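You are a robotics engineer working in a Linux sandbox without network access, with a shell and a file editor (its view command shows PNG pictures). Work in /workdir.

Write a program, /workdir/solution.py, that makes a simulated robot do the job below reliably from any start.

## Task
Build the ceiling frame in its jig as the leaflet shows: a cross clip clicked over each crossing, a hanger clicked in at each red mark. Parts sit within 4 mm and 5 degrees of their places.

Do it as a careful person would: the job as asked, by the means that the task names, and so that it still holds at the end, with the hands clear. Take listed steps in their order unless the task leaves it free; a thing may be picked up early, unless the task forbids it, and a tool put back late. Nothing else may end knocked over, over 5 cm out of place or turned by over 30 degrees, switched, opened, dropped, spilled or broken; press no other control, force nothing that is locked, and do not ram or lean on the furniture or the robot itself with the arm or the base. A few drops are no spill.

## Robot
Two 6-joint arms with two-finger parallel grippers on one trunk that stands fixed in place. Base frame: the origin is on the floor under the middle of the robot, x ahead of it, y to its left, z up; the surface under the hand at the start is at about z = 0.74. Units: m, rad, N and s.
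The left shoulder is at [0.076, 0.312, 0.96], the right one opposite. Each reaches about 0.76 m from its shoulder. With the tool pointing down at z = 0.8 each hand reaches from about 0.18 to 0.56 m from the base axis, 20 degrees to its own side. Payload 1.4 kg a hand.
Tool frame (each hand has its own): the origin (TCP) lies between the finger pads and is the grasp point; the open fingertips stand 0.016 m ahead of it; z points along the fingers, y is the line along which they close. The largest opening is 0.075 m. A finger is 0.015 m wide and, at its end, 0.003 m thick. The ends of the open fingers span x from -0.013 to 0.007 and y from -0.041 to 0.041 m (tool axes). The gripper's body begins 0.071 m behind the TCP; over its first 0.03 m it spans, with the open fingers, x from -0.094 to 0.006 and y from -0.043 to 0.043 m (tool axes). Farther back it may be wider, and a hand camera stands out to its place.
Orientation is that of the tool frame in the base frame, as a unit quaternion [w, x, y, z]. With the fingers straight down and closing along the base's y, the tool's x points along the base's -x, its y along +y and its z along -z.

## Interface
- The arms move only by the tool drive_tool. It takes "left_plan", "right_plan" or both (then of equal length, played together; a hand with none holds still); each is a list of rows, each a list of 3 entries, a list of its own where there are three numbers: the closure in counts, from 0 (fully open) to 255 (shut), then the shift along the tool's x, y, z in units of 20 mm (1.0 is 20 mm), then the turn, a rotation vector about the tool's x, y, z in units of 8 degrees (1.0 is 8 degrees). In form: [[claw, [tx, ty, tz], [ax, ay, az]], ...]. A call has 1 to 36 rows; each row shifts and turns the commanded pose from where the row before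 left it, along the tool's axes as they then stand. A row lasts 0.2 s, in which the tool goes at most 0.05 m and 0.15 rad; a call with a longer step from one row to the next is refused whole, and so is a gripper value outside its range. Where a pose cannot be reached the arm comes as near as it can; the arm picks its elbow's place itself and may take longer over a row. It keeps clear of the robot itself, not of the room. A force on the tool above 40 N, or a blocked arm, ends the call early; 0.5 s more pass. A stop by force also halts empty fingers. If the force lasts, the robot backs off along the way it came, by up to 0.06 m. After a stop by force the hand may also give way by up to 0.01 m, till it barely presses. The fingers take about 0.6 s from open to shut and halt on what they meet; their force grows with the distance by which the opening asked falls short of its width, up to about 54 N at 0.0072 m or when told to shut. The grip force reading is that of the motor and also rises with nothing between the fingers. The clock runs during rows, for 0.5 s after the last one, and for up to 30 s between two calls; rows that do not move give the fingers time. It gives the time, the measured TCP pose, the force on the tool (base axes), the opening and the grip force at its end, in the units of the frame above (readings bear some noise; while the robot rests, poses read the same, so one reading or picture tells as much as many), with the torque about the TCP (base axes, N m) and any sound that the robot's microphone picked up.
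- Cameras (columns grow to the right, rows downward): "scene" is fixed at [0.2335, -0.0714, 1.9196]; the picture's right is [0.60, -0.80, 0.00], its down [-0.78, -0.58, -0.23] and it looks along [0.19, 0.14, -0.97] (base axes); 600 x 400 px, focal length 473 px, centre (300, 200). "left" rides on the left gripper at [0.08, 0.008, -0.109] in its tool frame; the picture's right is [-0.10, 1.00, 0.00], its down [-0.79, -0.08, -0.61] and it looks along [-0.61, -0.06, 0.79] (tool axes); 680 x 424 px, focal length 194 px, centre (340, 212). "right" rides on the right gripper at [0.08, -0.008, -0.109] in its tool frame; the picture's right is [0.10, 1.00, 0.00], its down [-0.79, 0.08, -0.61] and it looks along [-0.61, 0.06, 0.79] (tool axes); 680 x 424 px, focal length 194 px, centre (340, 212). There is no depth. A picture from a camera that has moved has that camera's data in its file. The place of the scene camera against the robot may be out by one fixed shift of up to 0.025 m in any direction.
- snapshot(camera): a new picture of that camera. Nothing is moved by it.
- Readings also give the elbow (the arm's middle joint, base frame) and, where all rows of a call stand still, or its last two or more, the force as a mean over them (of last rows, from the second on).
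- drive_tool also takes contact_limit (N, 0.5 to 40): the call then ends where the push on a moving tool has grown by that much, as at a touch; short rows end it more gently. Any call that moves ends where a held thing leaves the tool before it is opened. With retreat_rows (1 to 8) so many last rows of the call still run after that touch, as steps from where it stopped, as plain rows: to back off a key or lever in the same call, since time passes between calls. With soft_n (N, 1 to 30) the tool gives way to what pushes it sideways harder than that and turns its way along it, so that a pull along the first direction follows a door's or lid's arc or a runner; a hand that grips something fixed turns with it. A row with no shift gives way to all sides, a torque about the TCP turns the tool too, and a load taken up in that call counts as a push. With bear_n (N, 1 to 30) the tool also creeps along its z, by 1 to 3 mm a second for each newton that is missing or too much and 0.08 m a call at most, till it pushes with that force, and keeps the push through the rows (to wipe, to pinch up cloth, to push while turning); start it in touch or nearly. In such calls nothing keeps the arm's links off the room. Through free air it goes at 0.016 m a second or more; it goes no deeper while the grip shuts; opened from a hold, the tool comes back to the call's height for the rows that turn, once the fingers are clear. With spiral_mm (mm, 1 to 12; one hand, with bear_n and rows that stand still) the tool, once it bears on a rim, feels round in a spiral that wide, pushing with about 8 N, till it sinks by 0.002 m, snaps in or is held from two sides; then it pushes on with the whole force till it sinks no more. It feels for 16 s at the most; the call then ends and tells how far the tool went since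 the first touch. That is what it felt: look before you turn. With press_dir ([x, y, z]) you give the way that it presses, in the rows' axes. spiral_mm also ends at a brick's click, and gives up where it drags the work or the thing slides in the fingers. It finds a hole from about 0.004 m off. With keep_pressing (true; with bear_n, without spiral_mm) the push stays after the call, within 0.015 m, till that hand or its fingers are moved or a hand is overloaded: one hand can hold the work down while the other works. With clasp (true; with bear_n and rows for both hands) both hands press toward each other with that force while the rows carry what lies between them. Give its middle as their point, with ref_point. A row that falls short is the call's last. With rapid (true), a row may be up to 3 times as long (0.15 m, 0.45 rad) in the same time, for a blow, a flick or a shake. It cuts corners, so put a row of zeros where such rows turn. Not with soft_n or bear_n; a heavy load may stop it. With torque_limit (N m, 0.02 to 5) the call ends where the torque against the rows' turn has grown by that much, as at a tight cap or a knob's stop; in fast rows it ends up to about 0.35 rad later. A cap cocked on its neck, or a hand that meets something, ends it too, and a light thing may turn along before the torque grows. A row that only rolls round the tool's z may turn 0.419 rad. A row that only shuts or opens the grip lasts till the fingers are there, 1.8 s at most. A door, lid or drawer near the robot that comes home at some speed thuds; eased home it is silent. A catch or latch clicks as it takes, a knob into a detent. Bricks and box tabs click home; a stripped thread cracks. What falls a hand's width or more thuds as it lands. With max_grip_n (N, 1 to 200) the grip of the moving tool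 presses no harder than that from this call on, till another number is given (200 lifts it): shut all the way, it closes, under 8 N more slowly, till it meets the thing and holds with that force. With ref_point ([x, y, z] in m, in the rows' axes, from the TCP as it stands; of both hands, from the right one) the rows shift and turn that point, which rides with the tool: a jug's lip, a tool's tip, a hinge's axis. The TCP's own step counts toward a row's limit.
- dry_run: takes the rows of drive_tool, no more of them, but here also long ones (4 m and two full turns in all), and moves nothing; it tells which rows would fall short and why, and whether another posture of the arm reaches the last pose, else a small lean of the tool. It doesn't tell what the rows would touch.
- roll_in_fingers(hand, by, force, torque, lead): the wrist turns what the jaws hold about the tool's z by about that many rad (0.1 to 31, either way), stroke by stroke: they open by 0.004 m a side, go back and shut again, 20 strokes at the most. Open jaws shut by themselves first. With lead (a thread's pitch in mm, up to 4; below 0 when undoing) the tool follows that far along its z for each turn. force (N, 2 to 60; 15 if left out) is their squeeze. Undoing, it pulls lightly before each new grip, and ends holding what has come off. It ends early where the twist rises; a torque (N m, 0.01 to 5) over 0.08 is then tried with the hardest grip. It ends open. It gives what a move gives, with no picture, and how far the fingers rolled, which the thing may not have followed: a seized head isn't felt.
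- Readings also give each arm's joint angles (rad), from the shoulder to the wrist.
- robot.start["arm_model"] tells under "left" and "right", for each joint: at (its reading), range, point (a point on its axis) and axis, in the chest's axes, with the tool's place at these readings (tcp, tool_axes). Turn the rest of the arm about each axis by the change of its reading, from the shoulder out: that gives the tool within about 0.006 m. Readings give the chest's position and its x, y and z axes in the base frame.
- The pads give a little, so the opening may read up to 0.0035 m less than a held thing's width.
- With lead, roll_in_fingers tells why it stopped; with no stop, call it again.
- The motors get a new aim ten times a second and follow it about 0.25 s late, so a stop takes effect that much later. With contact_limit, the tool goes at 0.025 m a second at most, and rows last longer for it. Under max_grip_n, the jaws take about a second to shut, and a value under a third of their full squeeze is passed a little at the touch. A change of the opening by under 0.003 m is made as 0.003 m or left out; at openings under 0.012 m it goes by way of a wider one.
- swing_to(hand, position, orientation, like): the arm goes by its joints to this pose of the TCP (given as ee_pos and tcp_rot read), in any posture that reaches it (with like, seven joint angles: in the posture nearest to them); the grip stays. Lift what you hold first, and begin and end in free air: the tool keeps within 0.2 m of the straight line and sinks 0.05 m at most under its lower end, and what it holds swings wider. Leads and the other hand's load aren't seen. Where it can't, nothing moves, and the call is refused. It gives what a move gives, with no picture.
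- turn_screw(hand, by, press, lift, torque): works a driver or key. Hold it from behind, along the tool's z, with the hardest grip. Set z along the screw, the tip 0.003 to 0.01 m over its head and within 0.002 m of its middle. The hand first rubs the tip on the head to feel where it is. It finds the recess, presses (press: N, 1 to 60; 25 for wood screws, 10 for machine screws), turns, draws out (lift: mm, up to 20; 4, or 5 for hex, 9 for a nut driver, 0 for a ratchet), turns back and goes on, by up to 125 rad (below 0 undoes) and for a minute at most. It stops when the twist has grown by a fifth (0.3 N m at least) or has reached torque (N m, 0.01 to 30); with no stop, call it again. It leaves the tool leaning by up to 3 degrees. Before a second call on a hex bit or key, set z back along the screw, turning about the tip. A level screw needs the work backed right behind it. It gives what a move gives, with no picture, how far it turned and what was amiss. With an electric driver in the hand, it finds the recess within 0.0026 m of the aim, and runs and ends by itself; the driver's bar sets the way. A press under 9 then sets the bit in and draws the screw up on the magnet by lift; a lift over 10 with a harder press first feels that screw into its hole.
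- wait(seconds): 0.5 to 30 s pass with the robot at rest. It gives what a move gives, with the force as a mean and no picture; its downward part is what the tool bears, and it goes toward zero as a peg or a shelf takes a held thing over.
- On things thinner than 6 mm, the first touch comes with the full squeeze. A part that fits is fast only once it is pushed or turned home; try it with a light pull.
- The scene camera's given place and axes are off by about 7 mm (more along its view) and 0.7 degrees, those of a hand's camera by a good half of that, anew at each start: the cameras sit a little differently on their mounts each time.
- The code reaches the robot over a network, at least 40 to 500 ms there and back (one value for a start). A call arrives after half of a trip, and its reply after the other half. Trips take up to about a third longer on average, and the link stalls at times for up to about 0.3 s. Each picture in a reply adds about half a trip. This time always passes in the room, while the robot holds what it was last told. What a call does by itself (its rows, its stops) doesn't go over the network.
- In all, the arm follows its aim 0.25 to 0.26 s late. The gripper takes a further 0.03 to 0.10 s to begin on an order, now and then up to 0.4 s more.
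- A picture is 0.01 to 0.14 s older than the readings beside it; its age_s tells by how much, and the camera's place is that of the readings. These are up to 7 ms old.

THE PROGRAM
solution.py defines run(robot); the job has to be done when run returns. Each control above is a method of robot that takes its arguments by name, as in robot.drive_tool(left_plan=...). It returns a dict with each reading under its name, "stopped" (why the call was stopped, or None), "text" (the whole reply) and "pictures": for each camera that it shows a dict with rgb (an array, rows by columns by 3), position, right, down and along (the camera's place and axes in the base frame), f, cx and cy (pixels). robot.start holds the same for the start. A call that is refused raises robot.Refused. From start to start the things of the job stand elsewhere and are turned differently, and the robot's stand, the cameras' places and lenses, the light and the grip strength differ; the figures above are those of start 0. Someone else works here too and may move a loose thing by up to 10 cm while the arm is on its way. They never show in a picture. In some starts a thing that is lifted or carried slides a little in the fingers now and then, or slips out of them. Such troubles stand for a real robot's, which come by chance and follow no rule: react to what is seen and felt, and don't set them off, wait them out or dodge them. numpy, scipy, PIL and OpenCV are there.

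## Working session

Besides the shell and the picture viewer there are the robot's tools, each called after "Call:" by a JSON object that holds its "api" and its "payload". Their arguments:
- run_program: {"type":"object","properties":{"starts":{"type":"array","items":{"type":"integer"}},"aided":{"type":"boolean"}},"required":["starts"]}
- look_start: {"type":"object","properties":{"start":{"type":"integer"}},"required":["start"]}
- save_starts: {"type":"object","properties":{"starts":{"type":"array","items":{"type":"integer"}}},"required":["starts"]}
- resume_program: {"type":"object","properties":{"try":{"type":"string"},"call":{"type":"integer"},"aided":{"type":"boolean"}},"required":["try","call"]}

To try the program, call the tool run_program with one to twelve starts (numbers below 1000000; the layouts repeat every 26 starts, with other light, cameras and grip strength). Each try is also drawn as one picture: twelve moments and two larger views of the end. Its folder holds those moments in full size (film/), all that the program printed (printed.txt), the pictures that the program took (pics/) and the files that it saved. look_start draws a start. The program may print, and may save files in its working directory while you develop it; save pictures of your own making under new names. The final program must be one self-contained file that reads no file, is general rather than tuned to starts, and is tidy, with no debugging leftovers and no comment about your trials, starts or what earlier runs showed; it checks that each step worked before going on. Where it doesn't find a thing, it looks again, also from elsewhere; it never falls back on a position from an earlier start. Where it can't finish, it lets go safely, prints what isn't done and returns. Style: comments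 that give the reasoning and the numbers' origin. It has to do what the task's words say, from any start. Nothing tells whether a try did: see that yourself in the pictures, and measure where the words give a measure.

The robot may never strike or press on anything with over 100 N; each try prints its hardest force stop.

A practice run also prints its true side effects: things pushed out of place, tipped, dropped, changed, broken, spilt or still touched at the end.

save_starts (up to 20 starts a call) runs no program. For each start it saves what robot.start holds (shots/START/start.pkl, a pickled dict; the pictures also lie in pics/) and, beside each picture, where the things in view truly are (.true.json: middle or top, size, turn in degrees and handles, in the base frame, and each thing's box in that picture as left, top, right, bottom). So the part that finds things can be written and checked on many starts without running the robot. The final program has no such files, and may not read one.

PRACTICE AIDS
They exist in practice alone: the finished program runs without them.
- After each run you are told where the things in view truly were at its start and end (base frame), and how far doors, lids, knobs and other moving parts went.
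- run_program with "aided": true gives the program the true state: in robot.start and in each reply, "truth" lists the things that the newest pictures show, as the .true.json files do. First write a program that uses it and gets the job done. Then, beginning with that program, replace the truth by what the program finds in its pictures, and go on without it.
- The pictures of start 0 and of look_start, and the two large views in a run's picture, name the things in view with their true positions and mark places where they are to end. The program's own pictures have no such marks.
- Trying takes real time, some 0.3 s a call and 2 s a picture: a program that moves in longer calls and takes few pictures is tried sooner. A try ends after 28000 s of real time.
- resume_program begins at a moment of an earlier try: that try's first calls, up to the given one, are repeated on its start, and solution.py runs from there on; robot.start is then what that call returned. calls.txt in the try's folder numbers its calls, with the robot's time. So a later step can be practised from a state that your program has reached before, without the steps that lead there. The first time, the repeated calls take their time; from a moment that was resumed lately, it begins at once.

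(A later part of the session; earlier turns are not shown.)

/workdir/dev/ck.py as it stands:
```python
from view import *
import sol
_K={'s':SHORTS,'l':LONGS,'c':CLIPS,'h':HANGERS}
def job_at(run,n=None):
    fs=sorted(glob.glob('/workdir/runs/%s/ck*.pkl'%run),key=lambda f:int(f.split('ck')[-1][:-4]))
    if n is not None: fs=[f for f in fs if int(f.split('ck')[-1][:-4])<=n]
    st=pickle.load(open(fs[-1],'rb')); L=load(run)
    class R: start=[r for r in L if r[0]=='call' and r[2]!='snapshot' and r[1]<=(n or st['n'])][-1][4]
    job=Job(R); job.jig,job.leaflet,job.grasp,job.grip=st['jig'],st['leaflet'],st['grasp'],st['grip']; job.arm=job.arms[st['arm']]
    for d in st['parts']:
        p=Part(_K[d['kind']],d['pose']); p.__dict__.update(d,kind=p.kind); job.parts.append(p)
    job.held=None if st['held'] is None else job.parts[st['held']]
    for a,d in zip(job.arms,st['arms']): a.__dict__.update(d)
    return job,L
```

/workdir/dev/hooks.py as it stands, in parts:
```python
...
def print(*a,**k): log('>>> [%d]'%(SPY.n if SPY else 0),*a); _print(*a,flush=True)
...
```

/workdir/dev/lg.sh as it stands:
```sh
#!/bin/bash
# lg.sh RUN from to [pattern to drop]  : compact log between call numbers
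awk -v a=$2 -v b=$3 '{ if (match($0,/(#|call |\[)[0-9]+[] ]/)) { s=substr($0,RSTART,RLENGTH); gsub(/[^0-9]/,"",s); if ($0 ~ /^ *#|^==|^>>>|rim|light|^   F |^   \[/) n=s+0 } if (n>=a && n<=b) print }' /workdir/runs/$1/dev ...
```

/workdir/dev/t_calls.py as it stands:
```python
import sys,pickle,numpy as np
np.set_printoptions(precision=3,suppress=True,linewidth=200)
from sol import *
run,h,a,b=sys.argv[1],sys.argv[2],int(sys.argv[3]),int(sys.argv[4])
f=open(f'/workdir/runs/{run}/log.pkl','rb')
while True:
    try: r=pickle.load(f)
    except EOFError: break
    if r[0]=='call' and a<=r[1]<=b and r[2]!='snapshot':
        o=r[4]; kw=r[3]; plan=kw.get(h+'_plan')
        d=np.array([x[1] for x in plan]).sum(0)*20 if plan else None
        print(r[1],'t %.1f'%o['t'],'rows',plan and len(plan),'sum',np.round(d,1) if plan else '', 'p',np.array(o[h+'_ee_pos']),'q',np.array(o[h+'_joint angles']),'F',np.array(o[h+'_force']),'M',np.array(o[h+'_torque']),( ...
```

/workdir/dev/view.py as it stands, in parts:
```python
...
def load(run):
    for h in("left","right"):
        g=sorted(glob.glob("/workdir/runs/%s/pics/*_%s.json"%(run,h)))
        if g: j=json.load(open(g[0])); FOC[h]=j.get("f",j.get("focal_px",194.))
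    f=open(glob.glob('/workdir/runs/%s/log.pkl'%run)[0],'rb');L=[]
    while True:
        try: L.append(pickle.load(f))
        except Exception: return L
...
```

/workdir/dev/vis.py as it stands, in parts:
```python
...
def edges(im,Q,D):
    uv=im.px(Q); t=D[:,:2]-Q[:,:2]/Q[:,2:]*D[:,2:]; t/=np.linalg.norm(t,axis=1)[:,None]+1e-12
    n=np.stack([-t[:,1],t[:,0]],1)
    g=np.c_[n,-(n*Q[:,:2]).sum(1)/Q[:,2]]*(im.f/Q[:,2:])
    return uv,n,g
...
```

```bash
cd /workdir && dev/lg.sh 017_start0 455 476; echo ------; dev/lg.sh 017_start0 655 672; echo ------; dev/lg.sh 017_start12 418 428; echo ------; dev/lg.sh 017_start14 340 349
```

```text
 #455 fit clip sc 0.87 seen 0.48 odd 0.9 [-1.1 0.3 0.1] [-0.3 0.8 -1.6]
 #455 fit clip sc 0.86 seen 0.49 odd 0.4 [-1. 0.3 0.1] [-0.3 0.8 -1.1]
 #461 part clip sc 0.91 seen 0.76 odd 1.1 [-0.9 -0.4 -0.9] [0.1 -0.1 -0.1]
== call 461 t 935 : stepped, seated 10/15
picking clip right [0.416, -0.233, 0.755] lean 15 [0. 0. 21.] 52
 #464 part clip sc 0.90 seen 0.66 odd 1.3 [-1.4 -2.9 -0.1] [0.1 -0.3 0.3]
 #464 part hanger sc 0.92 seen 0.35 odd 2.4 [-2.1 -0.6 -1.7] [0.5 -0.3 0.2]
 #464 part hanger sc 0.87 seen 0.14 odd 1.7 [-0.6 3. -1.1] [0. 0.1 0.2]
 #466 part clip sc 0.91 seen 0.67 odd 1.4 [0.2 -0.1 0.6] [0.1 -0.4 0.1]
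 #470 fit clip sc 0.89 seen 0.67 odd 1.4 [1. 0.6 -0.4] [0.5 -1.7 -0.5]
 #470 fit clip sc 0.89 seen 0.67 odd 0.9 [1.1 0.6 -0.3] [0.4 -2. -0.7]
picked 0.0511 [0.1 -1.4 -1.7 -1.7 1.1 0.5]
== call 470 t 951 : stepped, seated 10/15
to seat [60. -125. 20.] up 1.0 lean 13
 #472 fit clip sc 0.90 seen 0.67 odd 0.3 [0.2 0.2 -0.3] [0.4 -0.3 -0.3]
 #472 fit clip sc 0.90 seen 0.67 odd 0.3 [0.2 0.2 -0.3] [0.4 -0.4 -0.4]
 #472 part long  sc 0.85 seen 0.43 odd 0.7 [0.3 -0.3 -0.4] [0. 0.9 0.1]
 #472 part short  sc 0.80 seen 0.42 odd 0.9 [0.5 0.4 0.3] [0.9 -0.3 -0.1]
 aim [-0.6 -1.8 0.8 0.5 0.2 -0.3] worst 2.1 1.0 seat [-0.5 0.8]
>>> [474] Trouble: the hand does not get to its place
to stopover [-9. -249. 0.] up 1.0 lean 13
------
 [655] heard: snap
 F 15 [655] [-0.2 -3.3 -1.8] [-0.7 0.1 -0.2] F [-1.6 -1.4 13.3] M [0.15 -0.17 -0.06] 0.014
== call 658 t 1352 : stepped, seated 14/15
picking hanger right [0.71, -0.286, 0.753] lean 54 [-3. 0. 75.] 12
 #661 part hanger sc 0.85 seen 0.36 odd 4.1 [1.4 3.7 -4.4] [0.3 -0.3 -0.1]
 #663 part hanger sc 0.82 seen 0.17 odd 1.1 [0.5 1. -1.1] [-0. -0.1 0.]
 #668 fit hanger sc 0.88 seen 0.17 odd 1.1 [-1.9 -0.8 1.3] [-0.1 0.5 -0.]
 #668 fit hanger sc 0.87 seen 0.17 odd 0.3 [-1.9 -0.8 1.3] [0.2 -0.3 -0.]
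picked 0.0109 [3. 0. 2.1 -0. -0.2 -0.1]
== call 668 t 1372 : stepped, seated 14/15
to stopover [-128. -324. 18.] up -0.1 lean 54
 #670 fit hanger sc 0.56 seen 0.13 odd 2.5 [-3. -3.6 7.1] [-2. 0.3 -1.3]
 #670 fit hanger sc 0.83 seen 0.36 odd 2.1 [1. 3. -32.4] [18.5 -3.2 0.6]
 #670 fit hanger sc 0.83 seen 0.36 odd 0.1 [0. 0. -0.] [-0.1 -0. 0.]
>>> [671] Trouble: the hand does not get to its place
to stopover [-99. -370. 18.] up -0.1 lean 35
------
 #419 part clip sc 0.85 seen 0.66 odd 2.0 [-0.2 -0.6 -0.7] [-0.5 -0.1 -0.6]
 #423 fit clip sc 0.84 seen 0.71 odd 0.7 [0.5 -1.1 -0.4] [-1.3 -0.6 -0.3]
 #423 fit clip sc 0.85 seen 0.71 odd 0.2 [0.7 -1.3 -0.4] [-1.4 -0.8 -0.1]
picked 0.051 [0. 1. -1.7 1.1 -0.2 0.3]
== call 423 t 808 : stepped, seated 10/15
to seat [60. 125. 20.] up 1.0 lean 29
 #425 fit clip sc 0.87 seen 0.72 odd 0.6 [0. -1.1 0.4] [-0.8 -0.5 -0.3]
 #425 fit clip sc 0.87 seen 0.71 odd 0.5 [0. -1.2 0.5] [-0.9 -0.5 -0.6]
 #425 part long  sc 0.74 seen 0.32 odd 2.5 [1.4 1. -2.9] [1. -0.9 0.1]
 #425 part short  sc 0.88 seen 0.24 odd 1.2 [-0.3 0.3 -1.3] [0.5 -1.1 0.1]
 aim [0.5 -7.5 -4.1 -0.8 -1.5 -0.3] worst 7.6 5.0 seat [0. 0.5]
>>> [427] Trouble: the hand does not get to its place
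to stopover [-96. -231. 0.] up 1.0 lean 30
------
 #345 fit clip sc 0.85 seen 0.55 odd 1.1 [1.3 -1.2 0.7] [-1.2 -0.5 -1.8]
 #345 fit clip sc 0.86 seen 0.50 odd 0.7 [1.4 -1.1 0.6] [-1.2 -0.5 -1.7]
picked 0.0349 [-2.1 0.2 -2.1 1.3 0.3 1.9]
== call 345 t 633 : stepped, seated 10/15
to stopover [-90. 250. 0.] up 1.0 lean 37
 #347 fit clip sc 0.68 seen 0.38 odd 1.7 [1.2 2.4 2.4] [5.8 -1.2 -2.5]
 #347 fit clip sc 0.82 seen 0.49 odd 1.4 [-0.2 -2.8 -6.6] [-13.5 0.5 0.5]
 #347 fit clip sc 0.83 seen 0.25 odd 0.2 [-0.2 -0.3 -0.2] [-0.6 0. 0.5]
>>> [348] Trouble: the hand does not get to its place
to stopover [64. -268. 0.] up 1.0 lean 51
```

```bash
cd /workdir/dev && cat > t_ins.py <<'EOF'
from ck import *
import os,re,collections
rows=[]
for run in sorted(d for d in os.listdir('/workdir/runs') if d.startswith(tuple(sys.argv[1:]))):
  L={r[1]:r for r in load(run) if r[0]=='call'}
  cur=None; kind=None
  for l in open(f'/workdir/runs/{run}/dev.txt'):
    m=re.match(r'picking (\w+) ?(?:channel)? (left|right)',l)
    if m: kind,hand=m.groups()
    m=re.match(r'to seat \[(.*)\] up .* lean (\d+)',l)
    if m: cur=dict(run=run,kind=kind,hand=hand,seat=m.group(1).split(),lean=int(m.group(2)),aims=0,att=0,F=0,snap=0,q=None,tr='',n=0); rows.append(cur)
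    if cur is None: continue
    if l.startswith('  aim'): cur['aims']+=1
    m=re.match(r'== call (\d+).*aimed',l)
    if m:
        cur['att']+=1; n=int(m.group(1)); cur['n']=n
        while L[n][2]=='snapshot': n-=1
        cur['q']=L[n][4][hand+'_joint angles']
    m=re.match(r'\s+F (\d+) ',l)
    if m: cur['F']=int(m.group(1))
    if 'heard: snap' in l: cur['snap']=1
    if 'Trouble' in l: cur['tr']=l.split('Trouble:')[1][:40].strip(); cur=None
    elif 'stepped' in l: cur=None
for k in('short','long','clip','hanger'):
    R=[r for r in rows if r['kind']==k]
    print(k,len(R),'attempts',sorted(collections.Counter(r['att'] for r in R).items()),'F',sorted(collections.Counter(r['F'] for r in R if not r['tr']).items()),'troubles',sum(bool(r['tr']) for r in R))
R=[r for r in rows if r['q'] and r['kind'] in('clip','hanger')]
for name,f,edges in(('elbow',lambda r:r['q'][3],(0,.65,.8,1,1.3,1.8,3)),('lean',lambda r:r['lean'],(0,8,15,22,30,50))):
  for k in('clip','hanger'):
    for a,b in zip(edges,edges[1:]):
        S=[r for r in R if a<=f(r)<b and r['kind']==k]
        if S: print(name,k,a,b,'n',len(S),'first %.2f'%np.mean([r['att']==1 and not r['tr'] for r in S]),'att %.2f'%np.mean([r['att'] for r in S]),'aims/att %.1f'%(sum(r['aims'] for r in S)/sum(r['att'] for r in S)),'tr',sum(bool(r['tr']) for r in S))
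for r in rows:
    if r['tr'] or r['att']>2 or r['F']>=25: print(r['run'],r['n'],r['kind'],r['hand'],r['seat'],'lean',r['lean'],'att',r['att'],'F',r['F'],'elbow',r['q'] and r['q'][3],r['tr'])
EOF
export OMP_NUM_THREADS=1; python t_ins.py 017; python t_calls.py 017_start12 left 424 428; python t_calls.py 017_start12 right 424 428
```

```text
short 32 attempts [(0, 2), (1, 28), (2, 2)] F [(0, 30)] troubles 2
long 20 attempts [(1, 20)] F [(0, 20)] troubles 0
clip 70 attempts [(0, 4), (1, 57), (2, 9)] F [(10, 2), (15, 12), (20, 45)] troubles 11
hanger 40 attempts [(1, 40)] F [(10, 1), (15, 23), (20, 16)] troubles 0
elbow clip 0 0.65 n 8 first 0.25 att 1.62 aims/att 2.6 tr 4
elbow clip 0.65 0.8 n 1 first 0.00 att 2.00 aims/att 3.5 tr 1
elbow clip 0.8 1 n 5 first 0.80 att 1.20 aims/att 2.0 tr 0
elbow clip 1 1.3 n 12 first 0.83 att 1.08 aims/att 2.0 tr 2
elbow clip 1.3 1.8 n 24 first 1.00 att 1.00 aims/att 2.0 tr 0
elbow clip 1.8 3 n 16 first 0.94 att 1.06 aims/att 2.2 tr 0
elbow hanger 0.65 0.8 n 1 first 1.00 att 1.00 aims/att 2.0 tr 0
elbow hanger 0.8 1 n 11 first 1.00 att 1.00 aims/att 1.8 tr 0
elbow hanger 1 1.3 n 13 first 1.00 att 1.00 aims/att 2.1 tr 0
elbow hanger 1.3 1.8 n 11 first 1.00 att 1.00 aims/att 1.9 tr 0
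elbow hanger 1.8 3 n 4 first 1.00 att 1.00 aims/att 1.5 tr 0
lean clip 0 8 n 36 first 0.83 att 1.14 aims/att 2.2 tr 5
lean clip 8 15 n 11 first 0.64 att 1.27 aims/att 2.1 tr 1
lean clip 15 22 n 5 first 1.00 att 1.00 aims/att 1.8 tr 0
lean clip 22 30 n 9 first 1.00 att 1.00 aims/att 2.6 tr 0
lean clip 30 50 n 5 first 0.80 att 1.20 aims/att 1.7 tr 1
lean hanger 0 8 n 33 first 1.00 att 1.00 aims/att 2.0 tr 0
lean hanger 8 15 n 7 first 1.00 att 1.00 aims/att 1.4 tr 0
017_start0 0 clip right ['60.', '-125.', '20.'] lean 13 att 0 F 0 elbow None the hand does not get to its place
017_start11 387 clip left ['60.', '0.', '20.'] lean 6 att 1 F 0 elbow 0.609 stopped in row 7 (left hand): the force
017_start11 433 clip left ['60.', '0.', '20.'] lean 6 att 2 F 0 elbow 0.644 stopped in row 16 (left hand): the forc
017_start11 477 clip left ['60.', '0.', '20.'] lean 7 att 2 F 0 elbow 0.705 stopped in row 7 (left hand): the force
017_start11 657 clip left ['60.', '0.', '20.'] lean 7 att 2 F 0 elbow 0.614 stopped in row 11 (left hand): the forc
017_start11 764 clip left ['60.', '0.', '20.'] lean 7 att 2 F 0 elbow 0.635 stopped in row 11 (left hand): the forc
017_start12 0 clip right ['60.', '125.', '20.'] lean 29 att 0 F 0 elbow None the hand does not get to its place
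017_start13 0 short left ['0.', '125.', '12.'] lean 7 att 0 F 0 elbow None stopped in row 1 (left hand): the held
017_start13 0 short left ['0.', '-125.', '12.'] lean 22 att 0 F 0 elbow None stopped in row 6 (left hand): the held
017_start14 0 clip right ['60.', '-125.', '20.'] lean 37 att 0 F 0 elbow None the held clip can't be made out
017_start16 368 clip left ['60.', '-125.', '20.'] lean 37 att 2 F 25 elbow 1.225 stopped in row 2 (left hand): the arm w
017_start4 171 clip left ['-60.', '-125.', '20.'] lean 14 att 1 F 0 elbow 1.206 a clip has slid in the fingers
017_start8 0 clip left ['-60.', '-125.', '20.'] lean 30 att 0 F 0 elbow None stopped in row 6 (left hand): the held
424 t 815.5 rows None sum  p [0.199 0.485 0.972] q [-0.908  0.038  0.     1.826  1.304  1.587 -0.045] F [ 0.7  1.1 -0.1] M [ 0.03 -0.02 -0.01] 
426 t 819.1 rows None sum  p [0.199 0.485 0.972] q [-0.908  0.038  0.     1.826  1.304  1.587 -0.045] F [-0.3  0.8 -0.2] M [ 0.03 -0.04  0.02] 
427 t 821.8 rows None sum  p [0.199 0.485 0.972] q [-0.908  0.038  0.     1.826  1.304  1.587 -0.045] F [-0.3 -0.5  0.8] M [-0.02 -0.05 -0.01] 
428 t 822.7 rows None sum  p [0.199 0.485 0.972] q [-0.908  0.038  0.     1.826  1.304  1.587 -0.045] F [ 0.7  0.2 -0.6] M [ 0.   -0.05  0.  ] 
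424 t 815.5 rows 27 sum [-150.   294.7   17.3] p [0.441 0.152 0.83 ] q [ 0.824  1.251  0.     0.482  0.981  1.244 -0.66 ] F [-0.1  0.1  0.8] M [ 0.   -0.04  0.02] 
426 t 819.1 rows 10 sum [25.1 16.5 20.2] p [0.425 0.142 0.812] q [ 0.822  1.337  0.     0.361  1.112  1.211 -0.653] F [-1.2 -3.4  1. ] M [0.01 0.01 0.  ] 
427 t 821.8 rows 10 sum [7.6 1.  9.3] p [0.426 0.144 0.809] q [ 0.822  1.4    0.     0.248  1.162  1.211 -0.658] F [-0.7 -1.4  4.2] M [ 0.01 -0.06 -0.01] 
428 t 822.7 rows 1 sum [0. 0. 0.] p [0.427 0.144 0.81 ] q [ 0.822  1.4    0.     0.243  1.161  1.21  -0.658] F [-0.5 -1.2  3.4] M [ 0.01 -0.05 -0.03] 
```

```bash
cd /workdir && dev/lg.sh 017_start8 212 300 | grep -v "^ #.* fit\| aim" | cut -c1-120; echo; dev/lg.sh 017_start8 418 432| cut -c1-120; echo; dev/lg.sh 017_start16 335 356 | grep -v "^ #" | cut -c1-130
```

```text
 #215 part long  sc 0.74 seen 0.64 odd 1.7 [0.3 0.3 -0.7] [-0.3 -0.3 -0.]
 inspect [0.5 1.8]
== call 215 t 383 : stepped, seated 5/15
picking clip left [0.631, 0.418, 0.755] lean 30 [0. 0. 21.] 52
 #218 part clip sc 0.60 seen 0.66 odd 2.0 [-1.1 -0.4 0.7] [0.6 -0.3 0.]
>>> [218] Trouble: a clip is not where it was
== call 226 t 403 : found again, seated 5/15
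 truth err [('l', 13), ('l', 12), ('s', 12), ('s', 14), ('s', 11), ('c', 9), ('c', 8), ('c', 29), ('c', 89), ('c', 10), 
picking clip left [0.655, 0.304, 0.755] lean 30 [0. 0. 21.] 52
 #229 part clip sc 0.75 seen 0.70 odd 2.0 [0.7 0.1 -0.6] [-0.1 -0.6 1.4]
 #229 part clip sc 0.79 seen 0.78 odd 1.6 [0.7 -0.7 -1.] [-0.2 0.3 -0.6]
 #229 part clip sc 0.87 seen 0.50 odd 2.7 [-1.1 0.8 1.2] [0.6 0. -1.1]
 #232 part clip sc 0.79 seen 0.71 odd 2.5 [0.5 0.1 -0.2] [-0.2 -0.8 0.1]
picked 0.0512 [-0.3 1.6 -2. 0.2 0.2 -0.8]
== call 237 t 424 : stepped, seated 5/15
to seat [-60. -125. 20.] up 1.0 lean 30
 [238] stopped in row 6 (left hand): the held thing left the tool; the commanded pose is now the measured one
>>> [238] Trouble: stopped in row 6 (left hand): the held thing left the tool; the commanded pose is now the measured on
== call 247 t 440 : found again, seated 5/15
 truth err [('l', 13), ('l', 12), ('s', 12), ('s', 14), ('s', 11), ('c', 9), ('c', 8), ('c', 29), ('c', 89), ('h', 12), 
picking clip left [0.63, 0.418, 0.755] lean 30 [0. 0. 21.] 52
 #250 part clip sc 0.57 seen 0.64 odd 1.9 [-0.2 0.6 0.2] [0.5 -0.4 -0.]
>>> [250] Trouble: a clip is not where it was
== call 258 t 464 : found again, seated 5/15
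 truth err [('l', 13), ('l', 12), ('s', 12), ('s', 14), ('s', 11), ('c', 9), ('c', 8), ('c', 29), ('c', 89), ('h', 12), 
picking clip left [0.631, 0.419, 0.755] lean 30 [0. 0. 21.] 52
 #261 part clip sc 0.52 seen 0.70 odd 2.5 [-1.5 0.2 0.6] [0.9 -0.2 0.1]
>>> [261] Trouble: a clip is not where it was
== call 269 t 486 : found again, seated 5/15
 truth err [('l', 13), ('l', 12), ('s', 12), ('s', 14), ('s', 11), ('c', 9), ('c', 8), ('c', 29), ('c', 89), ('h', 12), 
picking clip left [0.632, 0.418, 0.755] lean 30 [0. 0. 21.] 52
 #272 part clip sc 0.55 seen 0.70 odd 2.4 [-1. 0.4 0.3] [0.9 -0.2 0.1]
>>> [272] Trouble: a clip is not where it was
== call 280 t 510 : found again, seated 5/15
 truth err [('l', 13), ('l', 12), ('s', 12), ('s', 14), ('s', 11), ('c', 9), ('c', 8), ('c', 29), ('c', 89), ('h', 12), 
picking clip right [0.666, -0.069, 0.755] lean 45 [0. 0. 21.] 52
 #284 part clip sc 0.17 seen 0.73 odd 5.4 [11.4 22.3 0.7] [-0.3 -0. -6.1]
>>> [284] Trouble: a clip is not where it was
== call 292 t 537 : found again, seated 5/15
 truth err [('l', 13), ('l', 12), ('s', 12), ('s', 14), ('s', 11), ('c', 9), ('c', 8), ('c', 29), ('h', 12), ('h', 9), (
picking clip left [0.632, 0.418, 0.755] lean 38 [0. 0. 27.] 36
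 #296 part clip sc 0.86 seen 0.71 odd 0.9 [-1. 1.5 0.4] [-0.1 -0.1 -0.6]
 #299 part clip sc 0.84 seen 0.71 odd 0.6 [-0.4 0.1 0.] [-0.2 -0. 0.2]

 #421 part clip sc 0.78 seen 0.72 odd 1.8 [-2.5 -2.2 -0.2] [-0.2 -0.5 -1.2]
 #421 part clip sc 0.38 seen 0.59 odd 2.6 [1.1 -4.9 -0.6] [0. -0.1 0.4]
>>> [421] Trouble: a clip is not where it was
== call 430 t 797 : found again, seated 8/15
 truth err [('l', 13), ('l', 12), ('s', 15), ('s', 14), ('s', 12), ('c', 14), ('c', 14), ('h', 12), ('h', 9), ('h', 13),
picking clip left [0.642, 0.079, 0.755] lean 45 [0. 0. 27.] 41

== call 335 t 648 : stepped, seated 10/15
picking clip left [0.625, 0.028, 0.755] lean 38 [0. 9. 15.] 52
picked 0.051 [-0.1 2.6 -3.5 0.2 0. -0.]
== call 345 t 665 : stepped, seated 10/15
to seat [60. -125. 20.] up 1.0 lean 37
 aim [0.7 2.2 2. 1.4 -0.5 0.3] worst 2.5 2.6 seat [-0.7 0.2]
 aim [-0.8 0.5 -0.4 -0.3 0. 0.1] worst 1.0 0.5 seat [-0.7 0.1]
== call 349 t 674 : aimed, seated 10/15
 rim 28 [350] [-0.3 5.5 10.1] [0.9 0.2 0.2] F [-1.1 0.1 -0.4] M [0.05 -0.06 0.05] 0.051
 rim 10 [351] [-0.7 0.9 1.5] [-0.5 0.8 0.2] F [-3.6 1.4 3.2] M [0.04 -0.11 0.11] 0.051
 light [352] [-1.6 0.5 0.8] [-0.5 0.7 0.3] F [-3.2 1.3 4.9] M [0.04 -0.18 -0.01] 0.051
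 seen [-1.6 0.9 1.4 -1.7 0.9 0.3] 2.0 2.3
 F 10 [354] [-1.8 2.4 -0.7] [-0.3 0.8 0.1] F [-4. 0.7 11.6] M [0.06 -0.4 0.14] 0.051
 F 15 [355] [-2.2 4.4 -2.2] [0.2 1.1 0.4] F [-5.1 1.7 15.5] M [0.08 -0.59 0.21] 0.051
 F 20 [356] [-3.8 3.6 -3.6] [0.4 1.2 0.2] F [-1.9 0.3 21.3] M [0.17 -0.22 0.04] 0.051
```

```bash
cd /workdir/dev && export OMP_NUM_THREADS=1 && python view.py 017_start8 250:z 250r:z 421 && cat view.py | head -50
```

```text
# view.py run id[:zoom] ...   overlays of logged fits
from util import *
import glob
SH={s.name:s for s in(JIG,SHORT,LONG,CLIP,HANGER,LEAFLET,TRUNK)}
FOC={}
def load(run):
    for h in("left","right"):
        g=sorted(glob.glob("/workdir/runs/%s/pics/*_%s.json"%(run,h)))
        if g: j=json.load(open(g[0])); FOC[h]=j.get("f",j.get("focal_px",194.))
    f=open(glob.glob('/workdir/runs/%s/log.pkl'%run)[0],'rb');L=[]
    while True:
        try: L.append(pickle.load(f))
        except Exception: return L
def mkpic(r):
    p=Picture(dict(rgb=cv2.imdecode(r[3],1),f=FOC.get(r[2],194.),cx=340.,cy=212.),r[4],r[5],r[6]); p.hand=r[2]; p.q=r[7]; p.n=r[1]; return p
def render(L,n,scale,crop=None,raw=False):
    pic=mkpic([r for r in L if r[0]=='pic' and r[1]==n][0]); o=cv2.resize(pic.rgb,None,fx=scale,fy=scale,interpolation=cv2.INTER_CUBIC); txt=str(n)
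    for r in L:
        if r[0]=='fit' and r[1]==n and r[2] in SH and not raw:
            pic.tool=r[3]; sh=SH[r[2]]; T=r[7]; txt+=' %s %.2f'%(r[2][:4],r[8])
            P,D,*_=visible_edges(pic,sh,T,[(SH[a],b) for a,b in r[6]])
            if len(P)==0: continue
            uv=pic.project(carry(T,P))[0]; q=pic.offsets(carry(T,P),D@T[:3,:3].T,1.0)[2]
            for u,g in zip((uv+.5)*scale-.5,q): cv2.circle(o,(int(u[0]*16),int(u[1]*16)),int(8+2*scale),(0,255,0) if g>.4 else (255,0,0),-1,cv2.LINE_AA,4)
    o=o[::-1,::-1]
    if crop: o=o[int(crop[1]*scale):int(crop[3]*scale),int(crop[0]*scale):int(crop[2]*scale)]
    return label(o,txt)
if __name__=='__main__':
    L=load(sys.argv[1]); tiles=[]; A=sys.argv[2:]; cols=1 if len(A)==1 else 2 if len(A)<=6 else 3; W=1500//cols if cols==1 else 1800//cols
    for a in A:
        n,*c=a.split(':'); raw=n.endswith('r'); n=int(n.rstrip('r'))
        crop=None if not c else (220,150,460,330) if c[0]=='z' else [int(v) for v in c[0].split(',')]
        tiles.append(render(L,n,W/(crop[2]-crop[0] if crop else 680),crop,raw))
    sheet(tiles,cols)
```

View /workdir/v/a.png

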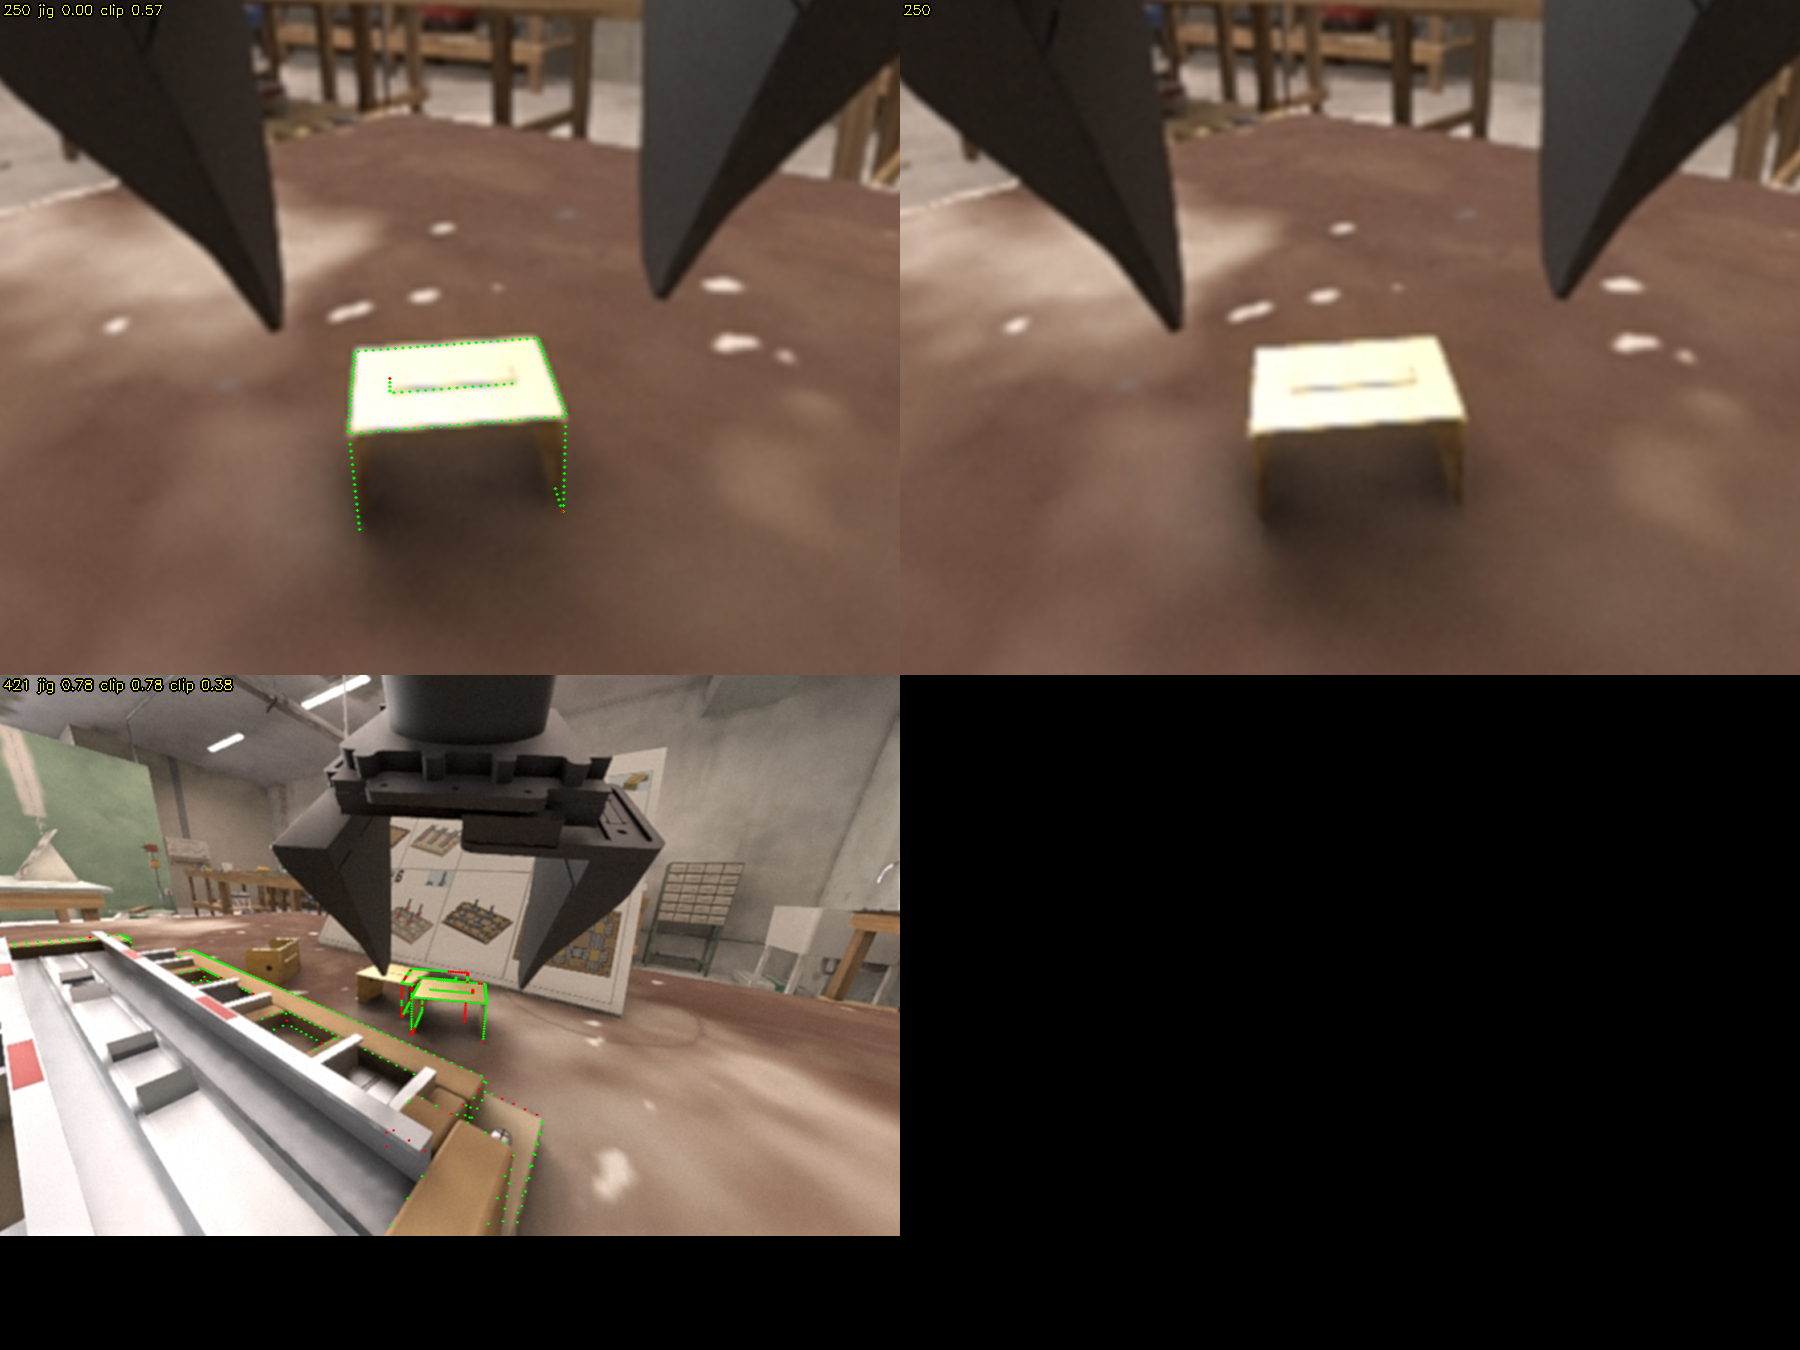

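```bash
cd /workdir && (cd dev; OMP_NUM_THREADS=1 OPENBLAS_NUM_THREADS=1 nohup python t_det.py $(cd ../runs; ls -d 017*) > /tmp/det017.txt 2>&1 &) ; dev/lg.sh 017_start4 580 596 | cut -c1-130; echo ----; dev/lg.sh 017_start9 400 432 | cut -c1-130; echo ----; dev/lg.sh 017_start12 606 620 | cut -c1-130;  echo ----; dev/lg.sh 017_start11 908 924 | cut -c1-130; echo ----; dev/lg.sh 017_start11 187 193 | cut -c1-130; echo; dev/lg.sh 017_start14 290 300 | cut -c1-130
```

```text
 #580 part hanger sc 0.90 seen 0.49 odd 1.7 [-3. -0.3 -0.8] [0.3 0. 0.2]
== call 580 t 1070 : stepped, seated 14/15
picking hanger left [0.276, -0.27, 0.753] lean 43 [0. 0. 75.] 12
 #585 part hanger sc 0.88 seen 0.67 odd 2.0 [-0.1 -2.3 1.3] [-0.5 -0.1 -0.]
 #588 part hanger sc 0.86 seen 0.54 odd 1.1 [-0.5 0.5 -0.1] [-0.4 0.1 -0.1]
 #592 fit hanger sc 0.88 seen 0.23 odd 0.7 [0.6 -1.2 0.1] [0.1 0.2 0.2]
 #592 fit hanger sc 0.90 seen 0.25 odd 0.4 [0.8 -2.7 0.1] [-0.2 0.3 0.1]
 #592 fit hanger sc 0.90 seen 0.23 odd 0.1 [0.1 -0. 0.] [-0. 0.1 0.]
picked 0.0112 [-0.3 -0.2 4.4 0.2 -0.5 -0.5]
== call 592 t 1095 : stepped, seated 14/15
to stopover [100. 419. 0.] up 1.0 lean 53
>>> [592] Trouble: no free way for the hand
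to stopover [-97. 302. 0.] up 1.0 lean 53
 #596 fit hanger sc 0.89 seen 0.23 odd 0.7 [-0.3 -0.2 1.7] [0.3 0.2 -0.]
 #596 fit hanger sc 0.89 seen 0.23 odd 0.3 [-0.3 -0.3 2.5] [0.4 0.1 -0.1]
----
 #400 part hanger sc 0.73 seen 0.49 odd 3.2 [-2.4 -3.2 -2.2] [0.6 0.7 -0.9]
== call 400 t 772 : stepped, seated 12/15
picking hanger left [0.552, 0.134, 0.793] lean 0 [0. 0. 45.] 12
 #404 part hanger sc 0.89 seen 0.55 odd 2.0 [-1.8 -3.2 -0.7] [0.3 0.5 -0.1]
>>> [404] Trouble: no room for the planned grip
picking hanger left [0.551, 0.13, 0.793] lean 15 [0. 0. 60.] 15
 #407 part hanger sc 0.84 seen 0.55 odd 2.0 [-0.5 1.7 -0.6] [-0.5 -0.4 -0.2]
 #410 part hanger sc 0.87 seen 0.66 odd 1.6 [0.4 -0.2 -0.1] [-0.3 -0.4 0.8]
 #414 fit hanger sc 0.84 seen 0.46 odd 0.8 [-0.3 0.2 -1.3] [-0. -0.4 -0.2]
 #414 fit hanger sc 0.83 seen 0.46 odd 0.2 [-0.3 0.2 -1.3] [-0.1 -0.5 -0.2]
picked 0.014 [-0.1 0.5 -1.1 0.8 0.1 0.2]
== call 414 t 803 : stepped, seated 12/15
to seat [60. 62. 31.] up 1.0 lean 14
 #416 fit hanger sc 0.88 seen 0.47 odd 0.3 [0.1 0.2 -0.1] [0.1 0.4 0.3]
 #416 fit hanger sc 0.88 seen 0.47 odd 0.2 [0.1 0.2 -0.1] [0.1 0.5 0.3]
 #416 part long  sc 0.85 seen 0.47 odd 3.4 [0.5 2.1 -2.4] [-0.2 -4.3 0.2]
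 aim [-1.2 -1. 2. 0.3 1. 0.4] worst 1.7 2.4 seat [-0.7 0.6]
== call 416 t 807 : aimed, seated 12/15
 rim 17 [417] [-0.9 2.1 3.8] [0.1 0.3 -0.2] F [0.4 0.2 -0.2] M [0. -0.04 -0.01] 0.014
 rim 5 [418] [-0.4 -0.1 0.8] [-0.5 0.1 -0.2] F [-0.6 0.2 4.2] M [0.04 0.05 -0.03] 0.014
 light [419] [-0.5 0. 0.6] [-0.5 0.2 -0.2] F [-0.2 0.6 4.2] M [0.03 0.01 -0.02] 0.014
 #420 fit hanger sc 0.90 seen 0.38 odd 0.6 [-0.3 -0.1 0.4] [-0.1 -0.5 -0.1]
 #420 fit hanger sc 0.90 seen 0.38 odd 0.2 [-0.4 -0.1 0.7] [-0.2 -0.7 -0.1]
 seen [0.1 0.3 1.6 -0.6 -0.4 -0.3] 0.5 1.9
 F 10 [421] [-1. 0. 0.2] [-0.2 0.3 -0.4] F [-0.7 0.7 10.5] M [0. -0.02 -0.02] 0.014
 F 15 [422] [-2.1 0.3 -1.1] [-0.2 0.5 -0.4] F [-0.6 -0.7 15.4] M [0.01 0.06 -0.01] 0.014
 [423] heard: snap
 F 20 [423] [-3.7 -0.5 -2.5] [-0.2 0.7 -0.6] F [0.5 -0.2 19.5] M [-0.09 -0.15 -0.08] 0.014
== call 426 t 828 : stepped, seated 13/15
picking hanger left [0.286, 0.416, 0.752] lean 44 [0. 3. 38.] 18
 #429 part hanger sc 0.08 seen 0.57 odd 3.5 [2.1 -12.5 0.1] [2.9 -2.6 -5.9]
>>> [429] Trouble: a hanger is not where it was
----
 #608 part hanger sc 0.93 seen 0.60 odd 1.6 [-4.4 -0.3 -0.6] [0. -0.1 -0.3]
== call 608 t 1188 : stepped, seated 14/15
picking hanger right [0.401, -0.355, 0.753] lean 44 [-3. 0. 45.] 12
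 #611 part hanger sc 0.95 seen 0.64 odd 0.6 [-0.2 0.5 -0.2] [-0.1 -0.1 0.4]
 #613 part hanger sc 0.94 seen 0.63 odd 0.8 [0.1 0.2 -0.] [-0.1 -0.2 0.]
 opening 0.0349 0.012 False
>>> [616] Trouble: the fingers did not close on a hanger
picking hanger right [0.402, -0.354, 0.753] lean 43 [0. 0. 45.] 12
 #620 part hanger sc 0.87 seen 0.67 odd 0.5 [0.3 2. 0.] [0. 0.1 -0.6]
----
 #911 part hanger sc 0.74 seen 0.51 odd 3.8 [-2.9 4. -2.5] [-0.2 -0.2 -1.5]
== call 911 t 1910 : stepped, seated 14/15
picking hanger right [0.33, -0.283, 0.753] lean 43 [-3. 0. 60.] 12
 #914 part hanger sc 0.83 seen 0.63 odd 0.8 [0. 0.2 0.5] [0. 0.1 -0.2]
 #916 part hanger sc 0.83 seen 0.63 odd 0.8 [-0.3 0.5 0.2] [0.1 0.2 -0.1]
 opening 0.0352 0.012 False
>>> [919] Trouble: the fingers did not close on a hanger
picking hanger right [0.33, -0.282, 0.753] lean 29 [-3. 0. 90.] 12
 #923 part hanger sc 0.84 seen 0.63 odd 1.0 [0.7 1.2 -0.2] [-0. 0.3 -0.1]
----
== call 188 t 406 : stepped, seated 6/15
picking clip left [0.648, 0.212, 0.755] lean 30 [0. 0. 21.] 52
 #191 part clip sc 0.77 seen 0.70 odd 2.7 [4.8 -2.9 -0.2] [0.9 -0.1 1.3]
 #191 part clip sc 0.69 seen 0.68 odd 3.1 [4.2 -5. -1.3] [-0.1 -0.2 -0.9]
>>> [191] Trouble: no room for the planned grip
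picking clip right [0.627, -0.167, 0.755] lean 30 [0. 0. 26.] 36

 #290 part clip sc 0.86 seen 0.72 odd 1.9 [0.9 0. -1.] [0.1 -0.3 -0.7]
 #294 fit clip sc 0.80 seen 0.72 odd 1.8 [-0.1 -0.7 1.] [-0. -0.7 -1.5]
 #294 fit clip sc 0.81 seen 0.72 odd 1.3 [-0.2 -0.9 1.1] [-0.1 -0.8 -2.]
picked 0.0511 [0.3 -0.2 -3.4 0.8 -0.3 1.5]
== call 294 t 548 : stepped, seated 9/15
to seat [60. -125. 20.] up 1.0 lean 37
 #296 fit clip sc 0.48 seen 0.73 odd 1.3 [0.2 2.8 1.3] [3.7 -1.1 -0.3]
 #296 fit clip sc 0.48 seen 0.73 odd 0.8 [0.2 2.1 1.4] [3.6 -1. -0.6]
 #296 part long  sc 0.76 seen 0.55 odd 1.6 [0.7 -1.3 -0.1] [0.4 -0.2 -0.2]
 #296 part short  sc 0.83 seen 0.23 odd 0.6 [-0.2 -0.3 -0.2] [0.7 0.2 0.1]
 aim [1.4 0.1 4.3 -0.2 -0.1 -0.1] worst 1.4 4.4 seat [-0.8 0.4]
 #298 fit clip sc 0.51 seen 0.73 odd 0.8 [-0. 0.4 0.3] [0.1 -0.3 -0.6]
 #298 fit clip sc 0.51 seen 0.73 odd 0.5 [0. 0.3 0.3] [0.1 -0.5 -0.7]
>>> [298] Trouble: the held clip can't be made out
to stopover [55. -366. 0.] up 1.0 lean 37
```

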